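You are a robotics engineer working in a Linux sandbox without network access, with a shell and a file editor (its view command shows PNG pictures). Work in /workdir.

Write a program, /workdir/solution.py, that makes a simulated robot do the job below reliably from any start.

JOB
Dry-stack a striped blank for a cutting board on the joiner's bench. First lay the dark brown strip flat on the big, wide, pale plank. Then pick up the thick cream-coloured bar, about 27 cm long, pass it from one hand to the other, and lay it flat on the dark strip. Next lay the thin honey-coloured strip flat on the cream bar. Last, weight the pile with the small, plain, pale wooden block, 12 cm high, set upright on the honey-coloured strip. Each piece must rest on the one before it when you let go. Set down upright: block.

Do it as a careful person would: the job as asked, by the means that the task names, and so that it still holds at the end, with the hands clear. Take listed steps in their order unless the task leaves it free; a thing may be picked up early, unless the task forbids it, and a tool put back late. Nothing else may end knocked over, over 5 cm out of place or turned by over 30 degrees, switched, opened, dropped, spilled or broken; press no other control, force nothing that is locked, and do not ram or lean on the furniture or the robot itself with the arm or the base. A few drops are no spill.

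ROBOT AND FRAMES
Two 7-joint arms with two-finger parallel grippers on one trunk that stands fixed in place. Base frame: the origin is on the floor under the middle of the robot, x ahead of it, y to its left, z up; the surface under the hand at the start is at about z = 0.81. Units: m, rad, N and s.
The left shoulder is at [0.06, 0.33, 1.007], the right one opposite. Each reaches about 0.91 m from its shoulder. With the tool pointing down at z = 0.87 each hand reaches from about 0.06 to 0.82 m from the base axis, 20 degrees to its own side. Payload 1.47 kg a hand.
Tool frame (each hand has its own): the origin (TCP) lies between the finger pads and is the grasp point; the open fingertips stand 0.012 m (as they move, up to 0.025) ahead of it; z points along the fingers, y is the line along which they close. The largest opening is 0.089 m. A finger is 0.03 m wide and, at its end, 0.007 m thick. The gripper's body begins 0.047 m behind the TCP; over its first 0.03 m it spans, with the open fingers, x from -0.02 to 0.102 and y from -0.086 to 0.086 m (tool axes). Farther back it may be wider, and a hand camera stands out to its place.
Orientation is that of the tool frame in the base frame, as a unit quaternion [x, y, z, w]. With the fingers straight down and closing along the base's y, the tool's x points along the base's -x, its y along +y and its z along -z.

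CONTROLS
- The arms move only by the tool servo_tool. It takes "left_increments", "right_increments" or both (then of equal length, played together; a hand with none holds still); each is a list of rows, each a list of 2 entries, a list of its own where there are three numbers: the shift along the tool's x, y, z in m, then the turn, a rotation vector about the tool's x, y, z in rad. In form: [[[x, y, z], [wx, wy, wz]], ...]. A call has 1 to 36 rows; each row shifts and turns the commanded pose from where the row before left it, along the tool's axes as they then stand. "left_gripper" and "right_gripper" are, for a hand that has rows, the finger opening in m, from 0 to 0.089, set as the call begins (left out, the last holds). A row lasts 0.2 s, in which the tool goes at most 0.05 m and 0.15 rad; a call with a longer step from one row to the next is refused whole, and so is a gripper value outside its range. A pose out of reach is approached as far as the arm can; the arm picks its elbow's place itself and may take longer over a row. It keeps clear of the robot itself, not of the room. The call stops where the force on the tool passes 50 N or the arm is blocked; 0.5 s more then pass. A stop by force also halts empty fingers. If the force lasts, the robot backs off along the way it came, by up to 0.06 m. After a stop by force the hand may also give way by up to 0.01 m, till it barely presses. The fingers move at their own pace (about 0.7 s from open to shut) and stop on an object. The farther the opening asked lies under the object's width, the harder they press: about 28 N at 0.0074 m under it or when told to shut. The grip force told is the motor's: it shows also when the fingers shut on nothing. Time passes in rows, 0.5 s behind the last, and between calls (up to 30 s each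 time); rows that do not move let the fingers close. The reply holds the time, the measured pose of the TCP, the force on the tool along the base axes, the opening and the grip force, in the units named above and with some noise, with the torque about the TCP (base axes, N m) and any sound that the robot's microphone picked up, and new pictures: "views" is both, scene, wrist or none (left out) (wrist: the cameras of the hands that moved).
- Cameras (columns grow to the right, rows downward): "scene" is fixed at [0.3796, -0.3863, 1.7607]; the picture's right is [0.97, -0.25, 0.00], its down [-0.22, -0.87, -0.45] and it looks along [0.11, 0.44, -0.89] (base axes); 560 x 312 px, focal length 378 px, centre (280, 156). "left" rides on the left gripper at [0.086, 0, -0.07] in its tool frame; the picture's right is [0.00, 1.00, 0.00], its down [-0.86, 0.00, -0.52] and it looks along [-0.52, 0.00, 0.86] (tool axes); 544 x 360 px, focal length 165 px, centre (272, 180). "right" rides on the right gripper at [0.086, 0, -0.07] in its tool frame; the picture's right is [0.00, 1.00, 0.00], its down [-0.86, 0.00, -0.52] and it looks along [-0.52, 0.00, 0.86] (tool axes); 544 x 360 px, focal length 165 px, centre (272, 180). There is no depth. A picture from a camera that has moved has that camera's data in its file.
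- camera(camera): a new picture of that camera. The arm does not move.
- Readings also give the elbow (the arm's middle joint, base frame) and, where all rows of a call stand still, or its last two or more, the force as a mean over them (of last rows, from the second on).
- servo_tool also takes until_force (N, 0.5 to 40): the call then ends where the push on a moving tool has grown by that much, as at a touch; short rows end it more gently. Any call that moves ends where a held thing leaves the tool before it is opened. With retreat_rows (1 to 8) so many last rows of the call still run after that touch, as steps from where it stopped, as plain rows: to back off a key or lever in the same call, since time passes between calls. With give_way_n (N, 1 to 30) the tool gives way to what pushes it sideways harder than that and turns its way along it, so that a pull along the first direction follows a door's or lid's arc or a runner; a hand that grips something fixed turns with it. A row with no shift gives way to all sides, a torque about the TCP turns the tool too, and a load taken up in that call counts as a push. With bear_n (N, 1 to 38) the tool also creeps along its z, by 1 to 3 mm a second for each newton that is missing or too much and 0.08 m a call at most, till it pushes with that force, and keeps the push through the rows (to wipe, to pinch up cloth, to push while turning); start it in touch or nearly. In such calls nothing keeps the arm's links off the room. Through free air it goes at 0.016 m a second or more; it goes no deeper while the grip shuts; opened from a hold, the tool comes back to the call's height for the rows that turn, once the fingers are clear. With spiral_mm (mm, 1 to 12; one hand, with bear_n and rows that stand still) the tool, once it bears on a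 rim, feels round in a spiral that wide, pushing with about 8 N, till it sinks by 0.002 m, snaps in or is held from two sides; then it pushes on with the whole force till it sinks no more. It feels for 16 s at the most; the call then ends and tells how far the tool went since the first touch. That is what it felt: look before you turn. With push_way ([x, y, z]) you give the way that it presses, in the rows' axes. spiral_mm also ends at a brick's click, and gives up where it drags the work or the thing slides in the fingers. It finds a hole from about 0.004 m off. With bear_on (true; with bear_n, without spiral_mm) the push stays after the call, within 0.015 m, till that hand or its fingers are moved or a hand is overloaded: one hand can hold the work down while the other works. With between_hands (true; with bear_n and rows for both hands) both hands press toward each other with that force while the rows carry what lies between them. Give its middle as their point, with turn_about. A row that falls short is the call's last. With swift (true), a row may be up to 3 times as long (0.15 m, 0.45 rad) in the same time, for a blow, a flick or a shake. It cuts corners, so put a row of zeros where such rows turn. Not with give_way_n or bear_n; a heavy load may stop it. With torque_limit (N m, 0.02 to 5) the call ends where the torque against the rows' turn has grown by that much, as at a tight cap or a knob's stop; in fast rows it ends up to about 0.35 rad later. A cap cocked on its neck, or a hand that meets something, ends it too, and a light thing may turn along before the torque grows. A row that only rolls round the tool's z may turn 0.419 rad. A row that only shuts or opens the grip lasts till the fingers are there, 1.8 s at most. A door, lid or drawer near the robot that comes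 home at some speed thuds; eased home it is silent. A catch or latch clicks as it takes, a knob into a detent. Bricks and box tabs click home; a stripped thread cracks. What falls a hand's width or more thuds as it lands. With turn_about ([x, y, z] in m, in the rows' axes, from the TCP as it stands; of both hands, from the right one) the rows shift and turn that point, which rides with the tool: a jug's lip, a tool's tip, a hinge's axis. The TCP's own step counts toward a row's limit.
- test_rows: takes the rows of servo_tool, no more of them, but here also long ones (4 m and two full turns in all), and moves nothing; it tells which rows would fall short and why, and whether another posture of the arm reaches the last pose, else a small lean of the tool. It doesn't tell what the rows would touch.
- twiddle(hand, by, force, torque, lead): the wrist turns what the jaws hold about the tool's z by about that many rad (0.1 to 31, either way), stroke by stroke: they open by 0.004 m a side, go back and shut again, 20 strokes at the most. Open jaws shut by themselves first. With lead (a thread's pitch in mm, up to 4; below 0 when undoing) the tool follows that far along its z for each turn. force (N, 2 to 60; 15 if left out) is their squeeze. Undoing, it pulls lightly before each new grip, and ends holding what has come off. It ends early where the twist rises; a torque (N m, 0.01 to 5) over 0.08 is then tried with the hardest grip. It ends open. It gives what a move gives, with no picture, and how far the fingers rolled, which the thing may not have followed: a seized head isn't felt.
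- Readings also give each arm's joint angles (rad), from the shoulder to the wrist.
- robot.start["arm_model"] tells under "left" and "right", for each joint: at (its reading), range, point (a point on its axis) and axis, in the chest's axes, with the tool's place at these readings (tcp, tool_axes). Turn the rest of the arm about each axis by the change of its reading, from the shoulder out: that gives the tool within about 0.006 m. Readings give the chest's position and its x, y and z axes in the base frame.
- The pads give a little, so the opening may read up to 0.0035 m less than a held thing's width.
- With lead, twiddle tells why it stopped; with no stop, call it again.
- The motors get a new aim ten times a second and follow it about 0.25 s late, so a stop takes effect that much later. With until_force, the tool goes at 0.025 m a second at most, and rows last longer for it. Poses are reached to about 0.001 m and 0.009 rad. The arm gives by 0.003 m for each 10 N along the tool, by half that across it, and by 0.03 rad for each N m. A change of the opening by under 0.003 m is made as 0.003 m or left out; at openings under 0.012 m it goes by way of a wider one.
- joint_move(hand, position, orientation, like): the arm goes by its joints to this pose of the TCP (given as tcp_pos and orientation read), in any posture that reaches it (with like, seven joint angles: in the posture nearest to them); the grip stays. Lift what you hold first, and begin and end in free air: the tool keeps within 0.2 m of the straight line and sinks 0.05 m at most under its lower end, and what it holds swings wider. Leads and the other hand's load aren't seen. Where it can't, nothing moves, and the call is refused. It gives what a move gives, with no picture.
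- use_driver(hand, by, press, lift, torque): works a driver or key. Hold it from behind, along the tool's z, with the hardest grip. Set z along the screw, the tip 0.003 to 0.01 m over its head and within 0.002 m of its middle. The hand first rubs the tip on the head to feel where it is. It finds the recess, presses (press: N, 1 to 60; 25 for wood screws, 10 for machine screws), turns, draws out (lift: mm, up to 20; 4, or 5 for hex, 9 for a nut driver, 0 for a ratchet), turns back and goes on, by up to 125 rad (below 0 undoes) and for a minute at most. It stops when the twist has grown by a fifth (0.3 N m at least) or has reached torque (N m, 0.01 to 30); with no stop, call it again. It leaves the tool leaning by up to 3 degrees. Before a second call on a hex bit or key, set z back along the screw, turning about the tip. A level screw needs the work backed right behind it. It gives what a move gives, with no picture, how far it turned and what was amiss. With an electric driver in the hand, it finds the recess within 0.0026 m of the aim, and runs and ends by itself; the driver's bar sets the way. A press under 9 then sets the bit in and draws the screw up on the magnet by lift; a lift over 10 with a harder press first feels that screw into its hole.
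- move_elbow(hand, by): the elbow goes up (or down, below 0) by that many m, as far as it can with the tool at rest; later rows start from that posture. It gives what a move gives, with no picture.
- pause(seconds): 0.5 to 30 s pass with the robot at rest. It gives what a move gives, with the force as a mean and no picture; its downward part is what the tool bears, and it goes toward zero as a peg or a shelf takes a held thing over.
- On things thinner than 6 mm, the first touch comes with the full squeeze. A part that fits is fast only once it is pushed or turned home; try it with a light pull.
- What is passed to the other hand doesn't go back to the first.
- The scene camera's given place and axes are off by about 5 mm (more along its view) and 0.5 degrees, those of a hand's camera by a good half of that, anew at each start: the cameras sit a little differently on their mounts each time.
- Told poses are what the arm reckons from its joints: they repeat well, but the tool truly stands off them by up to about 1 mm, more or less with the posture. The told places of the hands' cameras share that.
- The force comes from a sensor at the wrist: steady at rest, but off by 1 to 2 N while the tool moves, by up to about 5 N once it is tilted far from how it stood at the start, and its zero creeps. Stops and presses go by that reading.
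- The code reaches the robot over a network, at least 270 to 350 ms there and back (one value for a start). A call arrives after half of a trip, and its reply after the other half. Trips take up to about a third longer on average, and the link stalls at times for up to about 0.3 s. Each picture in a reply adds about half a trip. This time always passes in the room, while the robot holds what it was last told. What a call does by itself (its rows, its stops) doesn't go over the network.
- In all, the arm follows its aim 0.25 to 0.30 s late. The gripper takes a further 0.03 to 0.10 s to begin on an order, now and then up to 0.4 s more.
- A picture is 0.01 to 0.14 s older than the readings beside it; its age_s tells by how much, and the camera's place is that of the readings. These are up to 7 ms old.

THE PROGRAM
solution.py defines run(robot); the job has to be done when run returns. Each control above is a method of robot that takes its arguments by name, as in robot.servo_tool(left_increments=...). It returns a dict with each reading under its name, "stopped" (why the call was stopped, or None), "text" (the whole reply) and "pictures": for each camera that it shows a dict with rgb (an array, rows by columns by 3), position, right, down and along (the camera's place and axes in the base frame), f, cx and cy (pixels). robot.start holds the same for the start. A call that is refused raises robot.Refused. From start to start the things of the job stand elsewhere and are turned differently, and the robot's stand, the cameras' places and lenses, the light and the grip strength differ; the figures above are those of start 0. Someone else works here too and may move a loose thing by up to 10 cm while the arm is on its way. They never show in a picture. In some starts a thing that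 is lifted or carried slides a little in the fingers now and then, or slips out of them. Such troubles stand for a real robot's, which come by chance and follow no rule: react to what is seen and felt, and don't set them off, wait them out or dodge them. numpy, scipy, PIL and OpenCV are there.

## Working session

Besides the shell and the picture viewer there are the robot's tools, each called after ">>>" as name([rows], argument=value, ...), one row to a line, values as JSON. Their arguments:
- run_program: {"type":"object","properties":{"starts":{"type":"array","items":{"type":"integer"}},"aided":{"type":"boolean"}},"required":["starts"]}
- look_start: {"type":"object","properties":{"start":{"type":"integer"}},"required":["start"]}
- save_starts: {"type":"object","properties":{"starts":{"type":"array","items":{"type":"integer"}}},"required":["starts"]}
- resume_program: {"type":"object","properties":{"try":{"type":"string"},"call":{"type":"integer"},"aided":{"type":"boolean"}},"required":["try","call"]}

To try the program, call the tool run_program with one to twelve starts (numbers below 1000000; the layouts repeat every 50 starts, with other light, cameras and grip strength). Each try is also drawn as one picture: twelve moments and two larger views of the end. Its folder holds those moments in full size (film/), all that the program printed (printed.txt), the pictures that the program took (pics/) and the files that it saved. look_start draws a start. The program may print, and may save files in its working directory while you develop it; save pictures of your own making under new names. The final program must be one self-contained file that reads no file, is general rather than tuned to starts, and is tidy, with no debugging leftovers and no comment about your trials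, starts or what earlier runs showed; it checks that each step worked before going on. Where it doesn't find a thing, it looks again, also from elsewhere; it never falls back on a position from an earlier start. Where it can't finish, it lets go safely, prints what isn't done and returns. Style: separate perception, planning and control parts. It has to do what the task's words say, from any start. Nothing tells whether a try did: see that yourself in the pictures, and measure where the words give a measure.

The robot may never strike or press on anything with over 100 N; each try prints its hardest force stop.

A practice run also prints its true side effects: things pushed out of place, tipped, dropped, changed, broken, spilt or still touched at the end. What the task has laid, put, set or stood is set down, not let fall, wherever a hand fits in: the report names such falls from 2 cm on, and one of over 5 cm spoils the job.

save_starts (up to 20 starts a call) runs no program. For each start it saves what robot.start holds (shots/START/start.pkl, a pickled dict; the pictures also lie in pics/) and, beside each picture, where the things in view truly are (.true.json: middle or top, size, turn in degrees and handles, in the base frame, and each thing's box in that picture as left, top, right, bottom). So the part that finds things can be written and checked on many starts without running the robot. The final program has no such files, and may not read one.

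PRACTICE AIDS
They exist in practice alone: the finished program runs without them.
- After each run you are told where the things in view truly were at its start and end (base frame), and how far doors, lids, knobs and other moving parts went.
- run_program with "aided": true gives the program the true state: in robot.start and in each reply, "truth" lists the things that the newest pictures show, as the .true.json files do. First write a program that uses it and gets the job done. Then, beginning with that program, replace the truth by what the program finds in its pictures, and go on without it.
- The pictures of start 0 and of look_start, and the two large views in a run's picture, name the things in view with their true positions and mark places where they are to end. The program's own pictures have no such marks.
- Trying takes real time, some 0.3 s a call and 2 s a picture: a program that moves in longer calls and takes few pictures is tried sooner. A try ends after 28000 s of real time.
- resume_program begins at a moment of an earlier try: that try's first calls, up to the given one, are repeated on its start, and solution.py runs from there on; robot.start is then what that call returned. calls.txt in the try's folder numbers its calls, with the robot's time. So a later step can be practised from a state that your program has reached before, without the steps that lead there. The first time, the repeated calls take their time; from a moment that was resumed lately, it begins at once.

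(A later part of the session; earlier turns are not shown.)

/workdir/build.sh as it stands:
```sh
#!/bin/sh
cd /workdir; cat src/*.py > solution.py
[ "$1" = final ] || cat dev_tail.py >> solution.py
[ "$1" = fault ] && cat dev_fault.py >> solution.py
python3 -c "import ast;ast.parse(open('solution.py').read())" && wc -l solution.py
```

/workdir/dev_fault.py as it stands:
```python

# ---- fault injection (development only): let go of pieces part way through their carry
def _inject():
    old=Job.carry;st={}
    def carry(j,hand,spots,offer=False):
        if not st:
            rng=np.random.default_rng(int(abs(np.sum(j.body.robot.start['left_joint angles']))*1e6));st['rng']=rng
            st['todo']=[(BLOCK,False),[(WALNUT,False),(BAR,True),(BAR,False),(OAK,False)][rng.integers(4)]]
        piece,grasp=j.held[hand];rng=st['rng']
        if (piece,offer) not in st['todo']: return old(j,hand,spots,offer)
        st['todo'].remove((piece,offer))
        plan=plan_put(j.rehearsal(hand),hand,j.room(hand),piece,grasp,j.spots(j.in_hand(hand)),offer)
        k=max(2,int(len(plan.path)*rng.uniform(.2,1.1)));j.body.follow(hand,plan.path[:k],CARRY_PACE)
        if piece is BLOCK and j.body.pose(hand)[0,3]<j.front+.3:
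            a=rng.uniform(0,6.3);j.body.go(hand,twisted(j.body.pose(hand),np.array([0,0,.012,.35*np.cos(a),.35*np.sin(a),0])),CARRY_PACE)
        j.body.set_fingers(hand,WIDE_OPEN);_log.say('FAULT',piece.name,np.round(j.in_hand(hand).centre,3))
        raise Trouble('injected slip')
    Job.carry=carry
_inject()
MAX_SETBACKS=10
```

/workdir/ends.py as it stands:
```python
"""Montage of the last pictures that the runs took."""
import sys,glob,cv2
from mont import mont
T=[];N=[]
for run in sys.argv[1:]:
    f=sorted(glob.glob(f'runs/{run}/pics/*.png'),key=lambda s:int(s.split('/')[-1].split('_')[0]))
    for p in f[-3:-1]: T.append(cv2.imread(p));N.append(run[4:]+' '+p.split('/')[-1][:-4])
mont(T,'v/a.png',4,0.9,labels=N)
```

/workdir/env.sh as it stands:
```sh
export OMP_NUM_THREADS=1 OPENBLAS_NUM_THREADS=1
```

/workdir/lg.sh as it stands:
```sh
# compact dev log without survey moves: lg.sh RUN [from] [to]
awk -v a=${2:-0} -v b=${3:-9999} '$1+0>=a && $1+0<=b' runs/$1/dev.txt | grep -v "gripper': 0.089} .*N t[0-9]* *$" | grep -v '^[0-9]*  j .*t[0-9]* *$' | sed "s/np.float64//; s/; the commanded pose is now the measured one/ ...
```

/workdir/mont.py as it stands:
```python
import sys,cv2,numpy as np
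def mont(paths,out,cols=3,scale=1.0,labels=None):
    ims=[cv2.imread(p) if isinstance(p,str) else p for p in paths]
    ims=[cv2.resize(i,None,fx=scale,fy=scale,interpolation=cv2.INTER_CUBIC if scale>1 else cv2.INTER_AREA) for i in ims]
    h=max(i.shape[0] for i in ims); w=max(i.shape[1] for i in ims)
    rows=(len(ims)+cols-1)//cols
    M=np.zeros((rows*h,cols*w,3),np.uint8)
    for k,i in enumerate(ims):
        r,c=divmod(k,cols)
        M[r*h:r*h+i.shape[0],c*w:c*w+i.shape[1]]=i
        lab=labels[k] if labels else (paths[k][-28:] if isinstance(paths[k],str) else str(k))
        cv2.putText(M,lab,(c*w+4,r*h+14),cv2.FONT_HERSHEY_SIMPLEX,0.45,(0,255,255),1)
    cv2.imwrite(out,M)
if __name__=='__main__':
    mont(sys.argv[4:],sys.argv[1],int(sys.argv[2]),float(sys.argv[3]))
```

>>> run_program(starts=[227,232,234,239,250,251,252,253,254,255,256,257], aided=true)

```text
start 227: the program ran to its end; ended at 401 s after 151 calls; force stops 0; side effects: none; picture: runs/021_start227/film.png
truly, at the start (base frame, m): walnut strip middle [0.339, -0.21, 0.817], turned 0.0 degrees; maple plank middle [0.319, 0.17, 0.82], turned -91.0 degrees; maple offcut middle [0.339, -0.31, 0.821], turned 0.0 degrees; oak strip middle [0.54, -0.08, 0.817], turned -99.0 degrees; beech block middle [0.471, 0.105, 0.87], turned -22.0 degrees; ear muffs middle [0.559, 0.27, 0.878], turned -75.0 degrees; long pine plank middle [0.72, 0.2, 1.202], turned -90.0 degrees; joiner mallet middle [0.383, -0.426, 0.875], turned -90.0 degrees; dowel jig middle [0.519, 0.465, 0.875], turned -85.0 degrees; wooden tool tote middle [0.79, 0.23, 0.895], turned -90.0 degrees; long padauk plank middle [0.68, 0.4, 1.235], turned -90.0 degrees; pliers middle [0.672, -0.302, 0.878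], turned -82.0 degrees; bench holdfast middle [0.385, -0.5, 0.879], turned -90.0 degrees
truly, at the end (base frame, m): walnut strip middle [0.322, 0.169, 0.837], turned -91.0 degrees; maple plank middle [0.319, 0.17, 0.82], turned -91.0 degrees; maple offcut middle [0.323, 0.171, 0.855], turned 89.0 degrees; oak strip middle [0.324, 0.172, 0.873], turned -91.0 degrees; beech block middle [0.325, 0.173, 0.94], turned -2.0 degrees; joiner mallet middle [0.383, -0.426, 0.875], turned -90.0 degrees; belt sander middle [0.427, 0.668, 0.912], turned -90.0 degrees; bench holdfast middle [0.385, -0.5, 0.879], turned -90.0 degrees; dowel jig middle [0.519, 0.465, 0.875], turned -85.0 degrees; aluminium track middle [0.6, 0.78, 1.175], turned -90.0 degrees; long padauk plank middle [0.68, 0.4, 1.235], turned -90.0 degrees; pliers middle [0.672, -0.302, 0.878], turned -82.0 degrees; screw carton middle [0.679, -0.32, 0.84], turned -94.0 degrees; ear muffs middle [0.559, 0.27, 0.878], turned -75.0 degrees; wood shaving middle [0.367, 0.88, 0.818], turned 155.0 degrees
Laying the dark strip.
Laying the cream bar.
Laying the honey strip.
Laying the block.
The blank is stacked and weighted.

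start 232: the program ran to its end; ended at 493 s after 226 calls; force stops 0; side effects: none; picture: runs/021_start232/film.png
truly, at the start (base frame, m): walnut strip middle [0.4, -0.11, 0.817], turned 0.0 degrees; maple plank middle [0.38, 0.27, 0.82], turned -91.0 degrees; maple offcut middle [0.4, -0.21, 0.821], turned 0.0 degrees; oak strip middle [0.59, -0.108, 0.817], turned 90.0 degrees; beech block middle [0.685, 0.05, 0.87], turned 156.0 degrees; joiner mallet middle [0.444, -0.326, 0.875], turned -90.0 degrees; bench holdfast middle [0.446, -0.4, 0.879], turned -90.0 degrees; pliers middle [0.733, -0.202, 0.878], turned -82.0 degrees; long pine plank middle [0.77, 0.3, 1.202], turned -90.0 degrees
truly, at the end (base frame, m): walnut strip middle [0.378, 0.203, 0.837], turned -91.0 degrees; maple plank middle [0.38, 0.27, 0.82], turned -91.0 degrees; maple offcut middle [0.379, 0.204, 0.855], turned -90.0 degrees; oak strip middle [0.379, 0.209, 0.873], turned 90.0 degrees; beech block middle [0.379, 0.21, 0.94], turned -179.0 degrees; bench holdfast middle [0.446, -0.4, 0.879], turned -90.0 degrees; joiner mallet middle [0.444, -0.326, 0.875], turned -90.0 degrees; dowel jig middle [0.58, 0.565, 0.875], turned -85.0 degrees; belt sander middle [0.477, 0.768, 0.912], turned -90.0 degrees; long padauk plank middle [0.73, 0.5, 1.235], turned -90.0 degrees; ear muffs middle [0.62, 0.37, 0.878], turned -75.0 degrees; aluminium track middle [0.65, 0.88, 1.175], turned -90.0 degrees; wood shaving middle [0.452, 0.914, 0.848], turned -171.0 degrees
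Laying the dark strip.
Laying the cream bar.
Setback: the right hand fell short of its goal.
Laying the cream bar.
Laying the honey strip.
Setback: the right hand touched something on its way to the honey strip.
Laying the honey strip.
Laying the block.
The blank is stacked and weighted.

start 234: the program ran to its end; ended at 370 s after 150 calls; force stops 0; side effects: none; picture: runs/021_start234/film.png
truly, at the start (base frame, m): walnut strip middle [0.43, -0.093, 0.817], turned 0.0 degrees; maple plank middle [0.41, 0.287, 0.82], turned -91.0 degrees; maple offcut middle [0.548, -0.215, 0.821], turned 0.0 degrees; oak strip middle [0.64, -0.043, 0.817], turned -90.0 degrees; beech block middle [0.689, 0.164, 0.87], turned 99.0 degrees; joiner mallet middle [0.475, -0.309, 0.875], turned -90.0 degrees; bench holdfast middle [0.476, -0.383, 0.879], turned -90.0 degrees; ear muffs middle [0.65, 0.387, 0.878], turned -75.0 degrees; long pine plank middle [0.77, 0.25, 1.202], turned -90.0 degrees
truly, at the end (base frame, m): walnut strip middle [0.408, 0.182, 0.837], turned -91.0 degrees; maple plank middle [0.41, 0.287, 0.82], turned -91.0 degrees; maple offcut middle [0.408, 0.182, 0.855], turned 89.0 degrees; oak strip middle [0.409, 0.184, 0.873], turned -91.0 degrees; beech block middle [0.409, 0.183, 0.94], turned 178.0 degrees; bench holdfast middle [0.476, -0.383, 0.879], turned -90.0 degrees; belt sander middle [0.477, 0.718, 0.912], turned -90.0 degrees; joiner mallet middle [0.475, -0.309, 0.875], turned -90.0 degrees; dowel jig middle [0.61, 0.582, 0.875], turned -85.0 degrees; aluminium track middle [0.65, 0.83, 1.175], turned -90.0 degrees; long padauk plank middle [0.73, 0.45, 1.235], turned -90.0 degrees; wood shaving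 middle [0.485, 0.859, 0.848], turned -70.0 degrees; ear muffs middle [0.65, 0.387, 0.878], turned -75.0 degrees; wood shaving middle [0.507, 0.874, 0.839], turned -126.0 degrees; wood shaving middle [0.416, 0.893, 0.819], turned -2.0 degrees
Laying the dark strip.
Laying the cream bar.
Laying the honey strip.
Laying the block.
The blank is stacked and weighted.

start 239: the program ran to its end; ended at 446 s after 191 calls; force stops 0; side effects: none; picture: runs/021_start239/film.png
truly, at the start (base frame, m): walnut strip middle [0.43, -0.104, 0.817], turned 0.0 degrees; maple plank middle [0.423, 0.275, 0.82], turned 90.0 degrees; maple offcut middle [0.43, -0.204, 0.821], turned 0.0 degrees; oak strip middle [0.64, -0.054, 0.817], turned -90.0 degrees; beech block middle [0.731, 0.086, 0.87], turned -163.0 degrees; joiner mallet middle [0.474, -0.32, 0.875], turned -90.0 degrees; bench holdfast middle [0.476, -0.394, 0.879], turned -90.0 degrees; long pine plank middle [0.77, 0.25, 1.202], turned -90.0 degrees; pliers middle [0.763, -0.196, 0.878], turned -82.0 degrees; ear muffs middle [0.65, 0.376, 0.878], turned -75.0 degrees
truly, at the end (base frame, m): walnut strip middle [0.421, 0.26, 0.837], turned -89.0 degrees; maple plank middle [0.423, 0.275, 0.82], turned 90.0 degrees; maple offcut middle [0.422, 0.26, 0.855], turned 91.0 degrees; oak strip middle [0.423, 0.261, 0.873], turned -89.0 degrees; bench holdfast middle [0.476, -0.394, 0.879], turned -90.0 degrees; belt sander middle [0.477, 0.718, 0.912], turned -90.0 degrees; joiner mallet middle [0.474, -0.32, 0.875], turned -90.0 degrees; dowel jig middle [0.61, 0.571, 0.875], turned -85.0 degrees; aluminium track middle [0.65, 0.83, 1.175], turned -90.0 degrees; long padauk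 plank middle [0.73, 0.45, 1.235], turned -90.0 degrees; wood shaving middle [0.485, 0.859, 0.848], turned -70.0 degrees; ear muffs middle [0.65, 0.376, 0.878], turned -75.0 degrees; wood shaving middle [0.507, 0.874, 0.839], turned -126.0 degrees; wood shaving middle [0.416, 0.892, 0.819], turned -2.0 degrees
Laying the dark strip.
Setback: the right hand was stopped: stopped in row 17 (right hand): the held thing left the tool; the commanded pose is now the measured one.
Laying the dark strip.
Laying the cream bar.
Laying the honey strip.
Laying the block.
The blank is stacked and weighted.

start 250: the program ran to its end; ended at 347 s after 154 calls; force stops 0; side effects: none; picture: runs/021_start250/film.png
truly, at the start (base frame, m): walnut strip middle [0.531, -0.16, 0.817], turned 0.0 degrees; maple plank middle [0.481, 0.246, 0.82], turned 90.0 degrees; maple offcut middle [0.551, -0.251, 0.821], turned -7.0 degrees; oak strip middle [0.701, -0.012, 0.817], turned -132.0 degrees; beech block middle [0.661, 0.156, 0.87], turned 155.0 degrees; joiner mallet middle [0.576, -0.376, 0.875], turned -90.0 degrees; bench holdfast middle [0.577, -0.45, 0.879], turned -90.0 degrees
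truly, at the end (base frame, m): walnut strip middle [0.483, 0.176, 0.837], turned -90.0 degrees; maple plank middle [0.481, 0.246, 0.82], turned 90.0 degrees; maple offcut middle [0.483, 0.174, 0.855], turned 90.0 degrees; oak strip middle [0.484, 0.176, 0.873], turned -90.0 degrees; beech block middle [0.484, 0.178, 0.94], turned -179.0 degrees; belt sander middle [0.527, 0.718, 0.912], turned -90.0 degrees; bench holdfast middle [0.577, -0.45, 0.879], turned -90.0 degrees; joiner mallet middle [0.576, -0.376, 0.875], turned -90.0 degrees; dowel jig middle [0.711, 0.515, 0.875], turned -85.0 degrees; wood shaving middle [0.481, 0.875, 0.828], turned 141.0 degrees; aluminium track middle [0.7, 0.83, 1.175], turned -90.0 degrees; wood shaving middle [0.466, 0.893, 0.819], turned -2.0 degrees
Laying the dark strip.
Laying the cream bar.
Laying the honey strip.
Laying the block.
The blank is stacked and weighted.

start 251: the program ran to its end; ended at 645 s after 275 calls; force stops 0; side effects: none; picture: runs/021_start251/film.png
truly, at the start (base frame, m): walnut strip middle [0.48, -0.138, 0.817], turned 0.0 degrees; maple plank middle [0.46, 0.242, 0.82], turned -91.0 degrees; maple offcut middle [0.48, -0.238, 0.821], turned 0.0 degrees; oak strip middle [0.675, -0.076, 0.817], turned 91.0 degrees; beech block middle [0.734, 0.11, 0.87], turned 25.0 degrees; joiner mallet middle [0.524, -0.354, 0.875], turned -90.0 degrees; bench holdfast middle [0.526, -0.428, 0.879], turned -90.0 degrees
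truly, at the end (base frame, m): walnut strip middle [0.458, 0.179, 0.837], turned 89.0 degrees; maple plank middle [0.46, 0.242, 0.82], turned -91.0 degrees; maple offcut middle [0.459, 0.178, 0.855], turned 89.0 degrees; oak strip middle [0.458, 0.178, 0.873], turned 89.0 degrees; beech block middle [0.46, 0.181, 0.94], turned -1.0 degrees; belt sander middle [0.527, 0.668, 0.912], turned -90.0 degrees; bench holdfast middle [0.526, -0.428, 0.879], turned -90.0 degrees; joiner mallet middle [0.524, -0.354, 0.875], turned -90.0 degrees; wood shaving middle [0.485, 0.79, 0.839], turned 12.0 degrees; wood shaving middle [0.502, 0.814, 0.848], turned -171.0 degrees; dowel jig middle [0.66, 0.537, 0.875], turned -85.0 degrees; wood shaving middle [0.465, 0.807, 0.819], turned -117.0 degrees; wood shaving middle [0.482, 0.825, 0.828], turned 141.0 degrees; wood shaving middle [0.522, 0.839, 0.85], turned 66.0 degrees; aluminium track middle [0.7, 0.78, 1.175], turned -90.0 degrees; wood shaving middle [0.466, 0.842, 0.819], turned -2.0 degrees
Laying the dark strip.
Setback: the dark strip has moved under the hand.
Laying the dark strip.
Setback: the right hand was stopped: stopped in row 7 (right hand): the held thing left the tool; the commanded pose is now the measured one.
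Laying the dark strip.
Laying the cream bar.
Laying the honey strip.
Setback: the right hand was stopped: stopped in row 7 (right hand): the held thing left the tool; the commanded pose is now the measured one.
Laying the honey strip.
Laying the block.
The blank is stacked and weighted.

start 252: the program ran to its end; ended at 431 s after 184 calls; force stops 0; side effects: none; picture: runs/021_start252/film.png
truly, at the start (base frame, m): walnut strip middle [0.427, -0.21, 0.817], turned 0.0 degrees; maple plank middle [0.424, 0.224, 0.82], turned 89.0 degrees; maple offcut middle [0.427, -0.31, 0.821], turned 0.0 degrees; oak strip middle [0.637, -0.16, 0.817], turned -90.0 degrees; beech block middle [0.659, 0.023, 0.87], turned -76.0 degrees; joiner mallet middle [0.471, -0.426, 0.875], turned -90.0 degrees; long pine plank middle [0.72, 0.2, 1.202], turned -90.0 degrees; bench holdfast middle [0.473, -0.5, 0.879], turned -90.0 degrees; ear muffs middle [0.647, 0.27, 0.878], turned -75.0 degrees; pliers middle [0.76, -0.302, 0.878], turned -82.0 degrees; long padauk plank middle [0.68, 0.4, 1.235], turned -90.0 degrees
truly, at the end (base frame, m): walnut strip middle [0.423, 0.18, 0.837], turned 89.0 degrees; maple plank middle [0.424, 0.224, 0.82], turned 89.0 degrees; maple offcut middle [0.422, 0.18, 0.855], turned 89.0 degrees; oak strip middle [0.423, 0.18, 0.873], turned -91.0 degrees; beech block middle [0.423, 0.181, 0.94], turned -1.0 degrees; belt sander middle [0.427, 0.668, 0.912], turned -90.0 degrees; joiner mallet middle [0.471, -0.426, 0.875], turned -90.0 degrees; bench holdfast middle [0.473, -0.5, 0.879], turned -90.0 degrees; aluminium track middle [0.6, 0.78, 1.175], turned -90.0 degrees; dowel jig middle [0.607, 0.465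, 0.875], turned -85.0 degrees; long padauk plank middle [0.68, 0.4, 1.235], turned -90.0 degrees; wood shaving middle [0.367, 0.88, 0.818], turned 155.0 degrees
Laying the dark strip.
Laying the cream bar.
Setback: the cream bar has moved under the hand.
Laying the cream bar.
Laying the honey strip.
Laying the block.
The blank is stacked and weighted.

start 253: the program ran to its end; ended at 415 s after 186 calls; force stops 0; side effects: none; picture: runs/021_start253/film.png
truly, at the start (base frame, m): walnut strip middle [0.43, -0.11, 0.817], turned 0.0 degrees; maple plank middle [0.41, 0.27, 0.82], turned -91.0 degrees; maple offcut middle [0.44, -0.183, 0.821], turned -177.0 degrees; oak strip middle [0.694, -0.031, 0.817], turned 0.0 degrees; beech block middle [0.681, 0.102, 0.87], turned -133.0 degrees; joiner mallet middle [0.475, -0.326, 0.875], turned -90.0 degrees; bench holdfast middle [0.476, -0.4, 0.879], turned -90.0 degrees; long pine plank middle [0.77, 0.25, 1.202], turned -90.0 degrees
truly, at the end (base frame, m): walnut strip middle [0.409, 0.18, 0.837], turned -91.0 degrees; maple plank middle [0.41, 0.27, 0.82], turned -91.0 degrees; maple offcut middle [0.409, 0.178, 0.855], turned -91.0 degrees; oak strip middle [0.41, 0.18, 0.873], turned 89.0 degrees; beech block middle [0.409, 0.177, 0.94], turned 179.0 degrees; bench holdfast middle [0.476, -0.4, 0.879], turned -90.0 degrees; belt sander middle [0.477, 0.718, 0.912], turned -90.0 degrees; joiner mallet middle [0.475, -0.326, 0.875], turned -90.0 degrees; dowel jig middle [0.61, 0.565, 0.875], turned -85.0 degrees; aluminium track middle [0.65, 0.83, 1.175], turned -90.0 degrees; long padauk plank middle [0.73, 0.45, 1.235], turned -90.0 degrees; wood shaving middle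 [0.485, 0.859, 0.848], turned -70.0 degrees; ear muffs middle [0.65, 0.37, 0.878], turned -75.0 degrees; wood shaving middle [0.507, 0.874, 0.839], turned -126.0 degrees; wood shaving middle [0.416, 0.893, 0.819], turned -2.0 degrees
Laying the dark strip.
Setback: the right hand was stopped: stopped in row 10 (right hand): the held thing left the tool; the commanded pose is now the measured one.
Laying the dark strip.
Laying the cream bar.
Laying the honey strip.
Laying the block.
The blank is stacked and weighted.

start 254: the program ran to its end; ended at 632 s after 280 calls; force stops 0; side effects: none; picture: runs/021_start254/film.png
truly, at the start (base frame, m): walnut strip middle [0.429, -0.21, 0.817], turned 0.0 degrees; maple plank middle [0.409, 0.17, 0.82], turned -91.0 degrees; maple offcut middle [0.353, -0.293, 0.821], turned 7.0 degrees; oak strip middle [0.639, -0.16, 0.817], turned -90.0 degrees; beech block middle [0.631, 0.111, 0.87], turned -145.0 degrees; joiner mallet middle [0.473, -0.426, 0.875], turned -90.0 degrees; bench holdfast middle [0.475, -0.5, 0.879], turned -90.0 degrees; long pine plank middle [0.72, 0.2, 1.202], turned -90.0 degrees; ear muffs middle [0.649, 0.27, 0.878], turned -75.0 degrees; pliers middle [0.762, -0.302, 0.878], turned -82.0 degrees; screw carton middle [0.769, -0.32, 0.84], turned -94.0 degrees
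truly, at the end (base frame, m): walnut strip middle [0.409, 0.17, 0.837], turned -91.0 degrees; maple plank middle [0.409, 0.17, 0.82], turned -91.0 degrees; maple offcut middle [0.409, 0.168, 0.855], turned -91.0 degrees; oak strip middle [0.409, 0.167, 0.873], turned -91.0 degrees; beech block middle [0.409, 0.167, 0.94], turned 179.0 degrees; belt sander middle [0.427, 0.668, 0.912], turned -90.0 degrees; joiner mallet middle [0.473, -0.426, 0.875], turned -90.0 degrees; bench holdfast middle [0.475, -0.5, 0.879], turned -90.0 degrees; aluminium track middle [0.6, 0.78, 1.175], turned -90.0 degrees; wood shaving middle [0.42, 0.789, 0.839], turned 18.0 degrees; dowel jig middle [0.609, 0.465, 0.875], turned -85.0 degrees; long padauk plank middle [0.68, 0.4, 1.235], turned -90.0 degrees; wood shaving middle [0.367, 0.88, 0.818], turned 155.0 degrees
Laying the dark strip.
Setback: the right hand was stopped: stopped in row 6 (right hand): the held thing left the tool; the commanded pose is now the measured one.
Laying the dark strip.
Laying the cream bar.
Laying the honey strip.
Setback: the right hand was stopped: stopped in row 9 (right hand): the held thing left the tool; the commanded pose is now the measured one.
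Laying the honey strip.
Setback: the right hand was stopped: stopped in row 6 (right hand): the held thing left the tool; the commanded pose is now the measured one.
Laying the honey strip.
Laying the block.
The blank is stacked and weighted.

start 255: the program ran to its end; ended at 538 s after 238 calls; force stops 0; side effects: none; picture: runs/021_start255/film.png
truly, at the start (base frame, m): walnut strip middle [0.48, -0.057, 0.817], turned 0.0 degrees; maple plank middle [0.447, 0.364, 0.82], turned 86.0 degrees; maple offcut middle [0.48, -0.157, 0.821], turned 0.0 degrees; oak strip middle [0.69, -0.007, 0.817], turned -90.0 degrees; beech block middle [0.768, 0.051, 0.87], turned 25.0 degrees; joiner mallet middle [0.525, -0.273, 0.875], turned -90.0 degrees; bench holdfast middle [0.526, -0.347, 0.879], turned -90.0 degrees
truly, at the end (base frame, m): walnut strip middle [0.44, 0.246, 0.837], turned -94.0 degrees; maple plank middle [0.447, 0.364, 0.82], turned 86.0 degrees; maple offcut middle [0.44, 0.249, 0.855], turned 86.0 degrees; oak strip middle [0.441, 0.247, 0.873], turned -95.0 degrees; bench holdfast middle [0.526, -0.347, 0.879], turned -90.0 degrees; joiner mallet middle [0.525, -0.273, 0.875], turned -90.0 degrees; belt sander switch middle [0.47, 0.821, 0.894], turned to -0.0 degrees (shut 0.0, open 50.0); belt sander middle [0.527, 0.768, 0.912], turned -90.0 degrees; belt sander rear roller middle [0.44, 0.811, 0.838], turned to 0.0 degrees (shut 0.0, open 360.0); dowel jig middle [0.66, 0.618, 0.875], turned -85.0 degrees; ear muffs middle [0.7, 0.423, 0.878], turned -75.0 degrees; long padauk plank middle [0.78, 0.5, 1.235], turned -90.0 degrees
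truly, parts that move: belt sander switch turns from 0 (shut) to 50 (open) degrees: -0 at the start, -0 to -0 on the way, -0 at the end; belt sander rear roller turns from 0 (shut) to 360 (open) degrees: 0 at the start, 0 to 0 on the way, 0 at the end
Laying the dark strip.
Laying the cream bar.
Laying the honey strip.
Setback: the right hand was stopped: stopped in row 7 (right hand): the held thing left the tool; the commanded pose is now the measured one.
Laying the honey strip.
Setback: the right hand was stopped: stopped in row 9 (right hand): the held thing left the tool; the commanded pose is now the measured one.
Laying the honey strip.
Laying the block.
The blank is stacked and weighted.

start 256: the program ran to its end; ended at 340 s after 143 calls; force stops 0; side effects: none; picture: runs/021_start256/film.png
truly, at the start (base frame, m): walnut strip middle [0.437, -0.136, 0.817], turned -179.0 degrees; maple plank middle [0.403, 0.24, 0.82], turned 93.0 degrees; maple offcut middle [0.464, -0.238, 0.821], turned -8.0 degrees; oak strip middle [0.761, -0.029, 0.817], turned -2.0 degrees; beech block middle [0.653, 0.156, 0.87], turned 102.0 degrees; joiner mallet middle [0.535, -0.376, 0.875], turned -90.0 degrees; long pine plank middle [0.77, 0.25, 1.202], turned -90.0 degrees
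truly, at the end (base frame, m): walnut strip middle [0.406, 0.177, 0.837], turned 93.0 degrees; maple plank middle [0.403, 0.24, 0.82], turned 93.0 degrees; maple offcut middle [0.407, 0.176, 0.855], turned 93.0 degrees; oak strip middle [0.407, 0.178, 0.873], turned 93.0 degrees; belt sander middle [0.477, 0.718, 0.912], turned -90.0 degrees; joiner mallet middle [0.535, -0.376, 0.875], turned -90.0 degrees; bench holdfast middle [0.536, -0.45, 0.879], turned -90.0 degrees; dowel jig middle [0.67, 0.515, 0.875], turned -85.0 degrees; aluminium track middle [0.65, 0.83, 1.175], turned -90.0 degrees; long padauk plank middle [0.73, 0.45, 1.235], turned -90.0 degrees; wood shaving middle [0.485, 0.859, 0.848], turned -70.0 degrees; wood shaving middle [0.507, 0.874, 0.839], turned -126.0 degrees; wood shaving middle [0.416, 0.893, 0.819], turned -2.0 degrees
Laying the dark strip.
Laying the cream bar.
Laying the honey strip.
Laying the block.
The blank is stacked and weighted.

start 257: the program ran to its end; ended at 471 s after 191 calls; force stops 0; side effects: none; picture: runs/021_start257/film.png
truly, at the start (base frame, m): walnut strip middle [0.396, -0.16, 0.817], turned 0.0 degrees; maple plank middle [0.376, 0.22, 0.82], turned -91.0 degrees; maple offcut middle [0.491, -0.278, 0.821], turned -6.0 degrees; oak strip middle [0.688, 0.04, 0.817], turned 122.0 degrees; beech block middle [0.557, 0.107, 0.87], turned -26.0 degrees; ear muffs middle [0.616, 0.32, 0.878], turned -75.0 degrees; long pine plank middle [0.77, 0.25, 1.202], turned -90.0 degrees; joiner mallet middle [0.441, -0.376, 0.875], turned -90.0 degrees; dowel jig middle [0.576, 0.515, 0.875], turned -85.0 degrees; bench holdfast middle [0.442, -0.45, 0.879], turned -90.0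 degrees; long padauk plank middle [0.73, 0.45, 1.235], turned -90.0 degrees
truly, at the end (base frame, m): walnut strip middle [0.376, 0.18, 0.837], turned -91.0 degrees; maple plank middle [0.376, 0.22, 0.82], turned -91.0 degrees; maple offcut middle [0.376, 0.181, 0.855], turned 90.0 degrees; oak strip middle [0.377, 0.181, 0.873], turned 90.0 degrees; beech block middle [0.376, 0.18, 0.94], turned 0.0 degrees; joiner mallet middle [0.441, -0.376, 0.875], turned -90.0 degrees; bench holdfast middle [0.442, -0.45, 0.879], turned -90.0 degrees; belt sander middle [0.477, 0.718, 0.912], turned -90.0 degrees; dowel jig middle [0.576, 0.515, 0.875], turned -85.0 degrees; aluminium track middle [0.65, 0.83, 1.175], turned -90.0 degrees; long padauk plank middle [0.73, 0.45, 1.235], turned -90.0 degrees; wood shaving middle [0.485, 0.859, 0.848], turned -70.0 degrees; ear muffs middle [0.616, 0.32, 0.878], turned -75.0 degrees; wood shaving middle [0.507, 0.874, 0.839], turned -126.0 degrees; wood shaving middle [0.416, 0.893, 0.819], turned -2.0 degrees; pliers middle [0.729, -0.252, 0.878], turned -82.0 degrees
Laying the dark strip.
Laying the cream bar.
Setback: the right hand was stopped: stopped in row 5 (right hand): the held thing left the tool; the commanded pose is now the measured one.
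Laying the cream bar.
Laying the honey strip.
Laying the block.
The blank is stacked and weighted.
```

```bash
cd /workdir && . ./env.sh && python3 ends.py 021_start239 021_start255 021_start256 021_start254; for r in 232 251 252; do echo == $r; sh lg.sh 021_start$r | grep -B8 -E 'touched|has moved' | cut -c1-170; done; for r in runs/021_*; do tail -1 $r/dev.txt; done | tr '\n' ' '
```

```text
== 232
134 relocate honey strip 1v moved 0.9 err(0.5 -0.3 0.0 | -0.1) e0.65 t0.73 s1.00 =0.65 [0.1s]
135 . r 1 {g: 0.084} [ 0.59 -0.141 0.889] F [-0.2 0. 0.4] op 0.0837 0N t307 
136 . r 3 [ 0.59 -0.139 0.885] F [0. 0.1 0.4] op 0.0837 0N t308 
137 nudge honey strip moved 0.1 err(0.5 -0.4 0.0 | -0.1) e0.61 t0.70 s1.00 =0.61 [0.0s]
138 . r 3 [ 0.591 -0.136 0.882] F [-0.1 0. 0.4] op 0.0837 0N t310 
139 TRUTH honey strip [0.59, -0.108, 0.817] 90.0 -> [0.548, -0.064, 0.817] 89.0 0
139 . r 15 {'until_force': 5.0} [ 0.59 -0.111 0.844] F [ 0. -0.2 1.5] op 0.0837 0N t314 stopped in row 15 (right hand): TOUCH; the commanded pose now lies on the row's li
140 . r 7 [ 0.59 -0.142 0.888] F [0. 0. 0.2] op 0.0837 0N t316 
140 ## Setback: the right hand touched something on its way to the honey strip.
== 251
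29 . r 19 [ 0.505 -0.138 0.955] F [0. 0.3 0.2] op 0.0890 0N t87 
30 relocate dark strip 1v moved 1.1 err(-0.4 -0.5 0.0 | 0.0) e0.50 t0.63 s1.00 =0.47 [0.1s]
31 . r 1 {g: 0.063} [ 0.506 -0.138 0.955] F [ 0.4 -0.1 -0.1] op 0.0627 0N t90 
32 TRUTH dark strip [0.48, -0.138, 0.817] 0.0 -> [0.479, -0.143, 0.817] 0.0 0
32 . r 8 [ 0.491 -0.139 0.891] F [ 0.2 -0.2 0.2] op 0.0627 0N t92 
33 TRUTH dark strip [0.479, -0.143, 0.817] 0.0 -> [0.476, -0.168, 0.817] -2.0 0
33 nudge dark strip moved 1.0 err(3.6 30.5 0.0 | 1.9) e0.18 t0.38 s0.84 =0.12 [0.0s]
34 . r 8 [ 0.505 -0.138 0.955] F [ 0.3 -0.3 0. ] op 0.0627 0N t96 
34 ## Setback: the dark strip has moved under the hand.
== 252
52 plan_pick cream bar right 1.9 w60+29 off-35 lean24 camU [3.7s]
52 plan_pick cream bar left 1.9 None [1.6s]
53 . r 9 [ 0.341 -0.31 0.947] F [ 0.7 -0.1 0.5] op 0.0887 0N t138 
54 relocate cream bar 1v moved 0.6 err(-0.7 -0.4 0.0 | -0.0) e0.61 t0.91 s1.00 =0.61 [0.1s]
56 TRUTH cream bar [0.427, -0.31, 0.821] 0.0 -> [0.38, -0.355, 0.821] 1.0 0
56 . r 8 [ 0.369 -0.311 0.889] F [ 0.7 -0.1 0.2] op 0.0887 0N t143 
57 nudge cream bar moved 1.6 err(47.4 43.9 0.0 | -1.4) e0.06 t0.41 s1.00 =0.05 [0.0s]
58 . r 8 [ 0.34 -0.31 0.947] F [ 0.6 -0.2 0. ] op 0.0887 0N t146 
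58 ## Setback: the cream bar has moved under the hand.
151 cpu 122 226 cpu 105 150 cpu 82 191 cpu 89 154 cpu 82 275 cpu 122 184 cpu 105 186 cpu 93 280 cpu 117 238 cpu 106 143 cpu 77 191 cpu 128 
```

View /workdir/v/a.png

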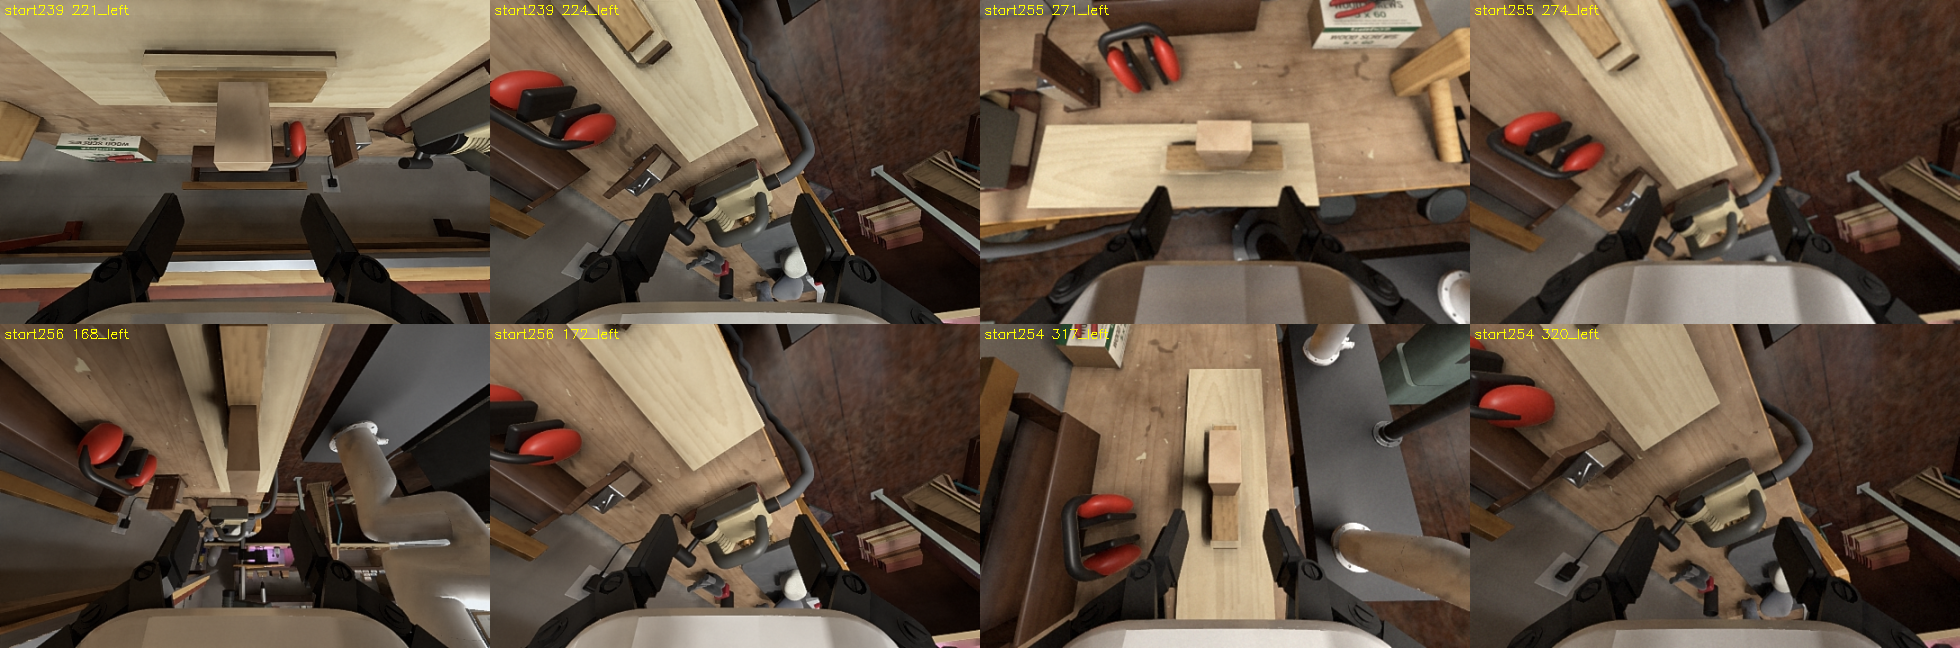

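```bash
cd /workdir && ./build.sh final && awk 'length>120' solution.py; python3 -m pyflakes solution.py 2>&1 | head; python3 - <<'EOF'
import ast,re,collections
src=open('/workdir/solution.py').read();t=ast.parse(src)
words=collections.Counter(re.findall(r'[A-Za-z_]\w*',re.sub(r'""".*?"""|#.*?$','',src,flags=re.S|re.M)))
defs=set()
for n in ast.walk(t):
    if isinstance(n,(ast.FunctionDef,ast.ClassDef)): defs.add(n.name)
    if isinstance(n,(ast.Import,ast.ImportFrom)): defs|={a.asname or a.name for a in n.names}
    if isinstance(n,ast.Name) and isinstance(n.ctx,ast.Store): defs.add(n.id)
    if isinstance(n,ast.Attribute) and isinstance(n.ctx,ast.Store): defs.add(n.attr)
print('used once:',[d for d in defs if words[d]<2])
for n in ast.walk(t):
    if isinstance(n,ast.FunctionDef):
        loads={x.id for x in ast.walk(n) if isinstance(x,ast.Name) and isinstance(x.ctx,ast.Load)}
        stores={x.id for x in ast.walk(n) if isinstance(x,ast.Name) and isinstance(x.ctx,ast.Store)}|{a.arg for a in n.args.args}
        u=stores-loads-{'_','self','cls'}
        if u: print(n.name,u)
print([ (n.name,n.end_lineno-n.lineno) for n in ast.walk(t) if isinstance(n,ast.FunctionDef) and n.end_lineno-n.lineno>30])
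print(re.findall(r'(?i).*(?:truth|open\(|pickle|debug|trial|layout|todo).*',src))
EOF
```

```text
1797 solution.py
python3.13: No module named pyflakes
used once: ['tool_pose']
[('top_face_candidates', 52), ('plan_pick', 50), ('travel', 31)]
['            trials, routes, ways = before.take(index), routes.reshape(-1, 6, 7), ways.ravel()', '            tried = route_paths(trials.poses, goals[index], axes[index], ways, routes, 0.025 if patience else 0.06)', '            trials.along(tried, room if patience else None, bulk[index], 0.02, np.minimum(self.costs[index], HOPELESS))', '            winners = trials.costs.reshape(len(active), -1).argmin(axis=1) + np.searchsorted(index, active)', '                if trials.costs[best] <= self.costs[k]:', '                    self.costs[k], self.joints[k] = trials.costs[best], trials.joints[best]', 'def spots_in_the_open(box, room):', '        spots = spots_in_the_open(box, self.room(HANDS[0]).without(box.piece))']
```

```bash
cd /workdir && grep -n tool_pose *.py | grep -v -e all_src -e solution.py | cut -c1-160; cat dry.sh; cat ed.py; head -30 t_find.py
```

```text
sim.py:41:        for P in S.straight_paths(A.tool_pose(q),goal[None],12)[0]: q,e=A.follow(q,P[None])
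sim.py:46:            q=np.array(st[h+'_joint angles'])[None];P=s.arms[h].tool_pose(q)[0]
sim.py:58:            P=s.arms[h].tool_pose(q)[0]
. ./env.sh; n=$#; h=$(( (n+1)/2 )); A=$(echo "$@" | cut -d' ' -f1-$h); B=$(echo "$@" | cut -d' ' -f$((h+1))-)
python3 sim.py $A > s1.txt 2>&1 &  python3 sim.py $B > s2.txt 2>&1; wait; cat s1.txt s2.txt
def sub(path,old,new,count=1):
    path=path if path.endswith('.py') else __import__('glob').glob(f'/workdir/src/{path}_*.py')[0]
    s=open(path).read();assert s.count(old)>=1,(path,old);open(path,'w').write(s.replace(old,new,count))
def between(path,a,b,new):
    path=path if path.endswith('.py') else __import__('glob').glob(f'/workdir/src/{path}_*.py')[0]
    s=open(path).read();i=s.index(a);j=s.index(b,i) if b else len(s);open(path,'w').write(s[:i]+new+s[j:])
from devlib import *
import time
for f in sorted(glob.glob(sys.argv[1] if len(sys.argv)>1 else 'runs/005_*/log.pkl')):
    L=pickle.load(open(f,'rb'));tb=true_boxes([t for _,r in L for t in r['truth']])
    t0=time.time();V,cams=views_of(L,False)
    fit=S.find_pieces(V,list(cams.values()))
    print(f[9:16],*[err(b,tb[b.piece])+' %.2f %.2f'%(S.weigh(b,V,[x for x in fit if x is not b]).edges,S.weigh(b,V,[x for x in fit if x is not b]).tint) for b in fit],'%.1fs'%(time.time()-t0))
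    pickle.dump(([b.pose for b in fit],[c.mount for c in cams.values()],[c.white for c in cams.values()]),open(f.replace('log.pkl','fit.pkl'),'wb'))
```

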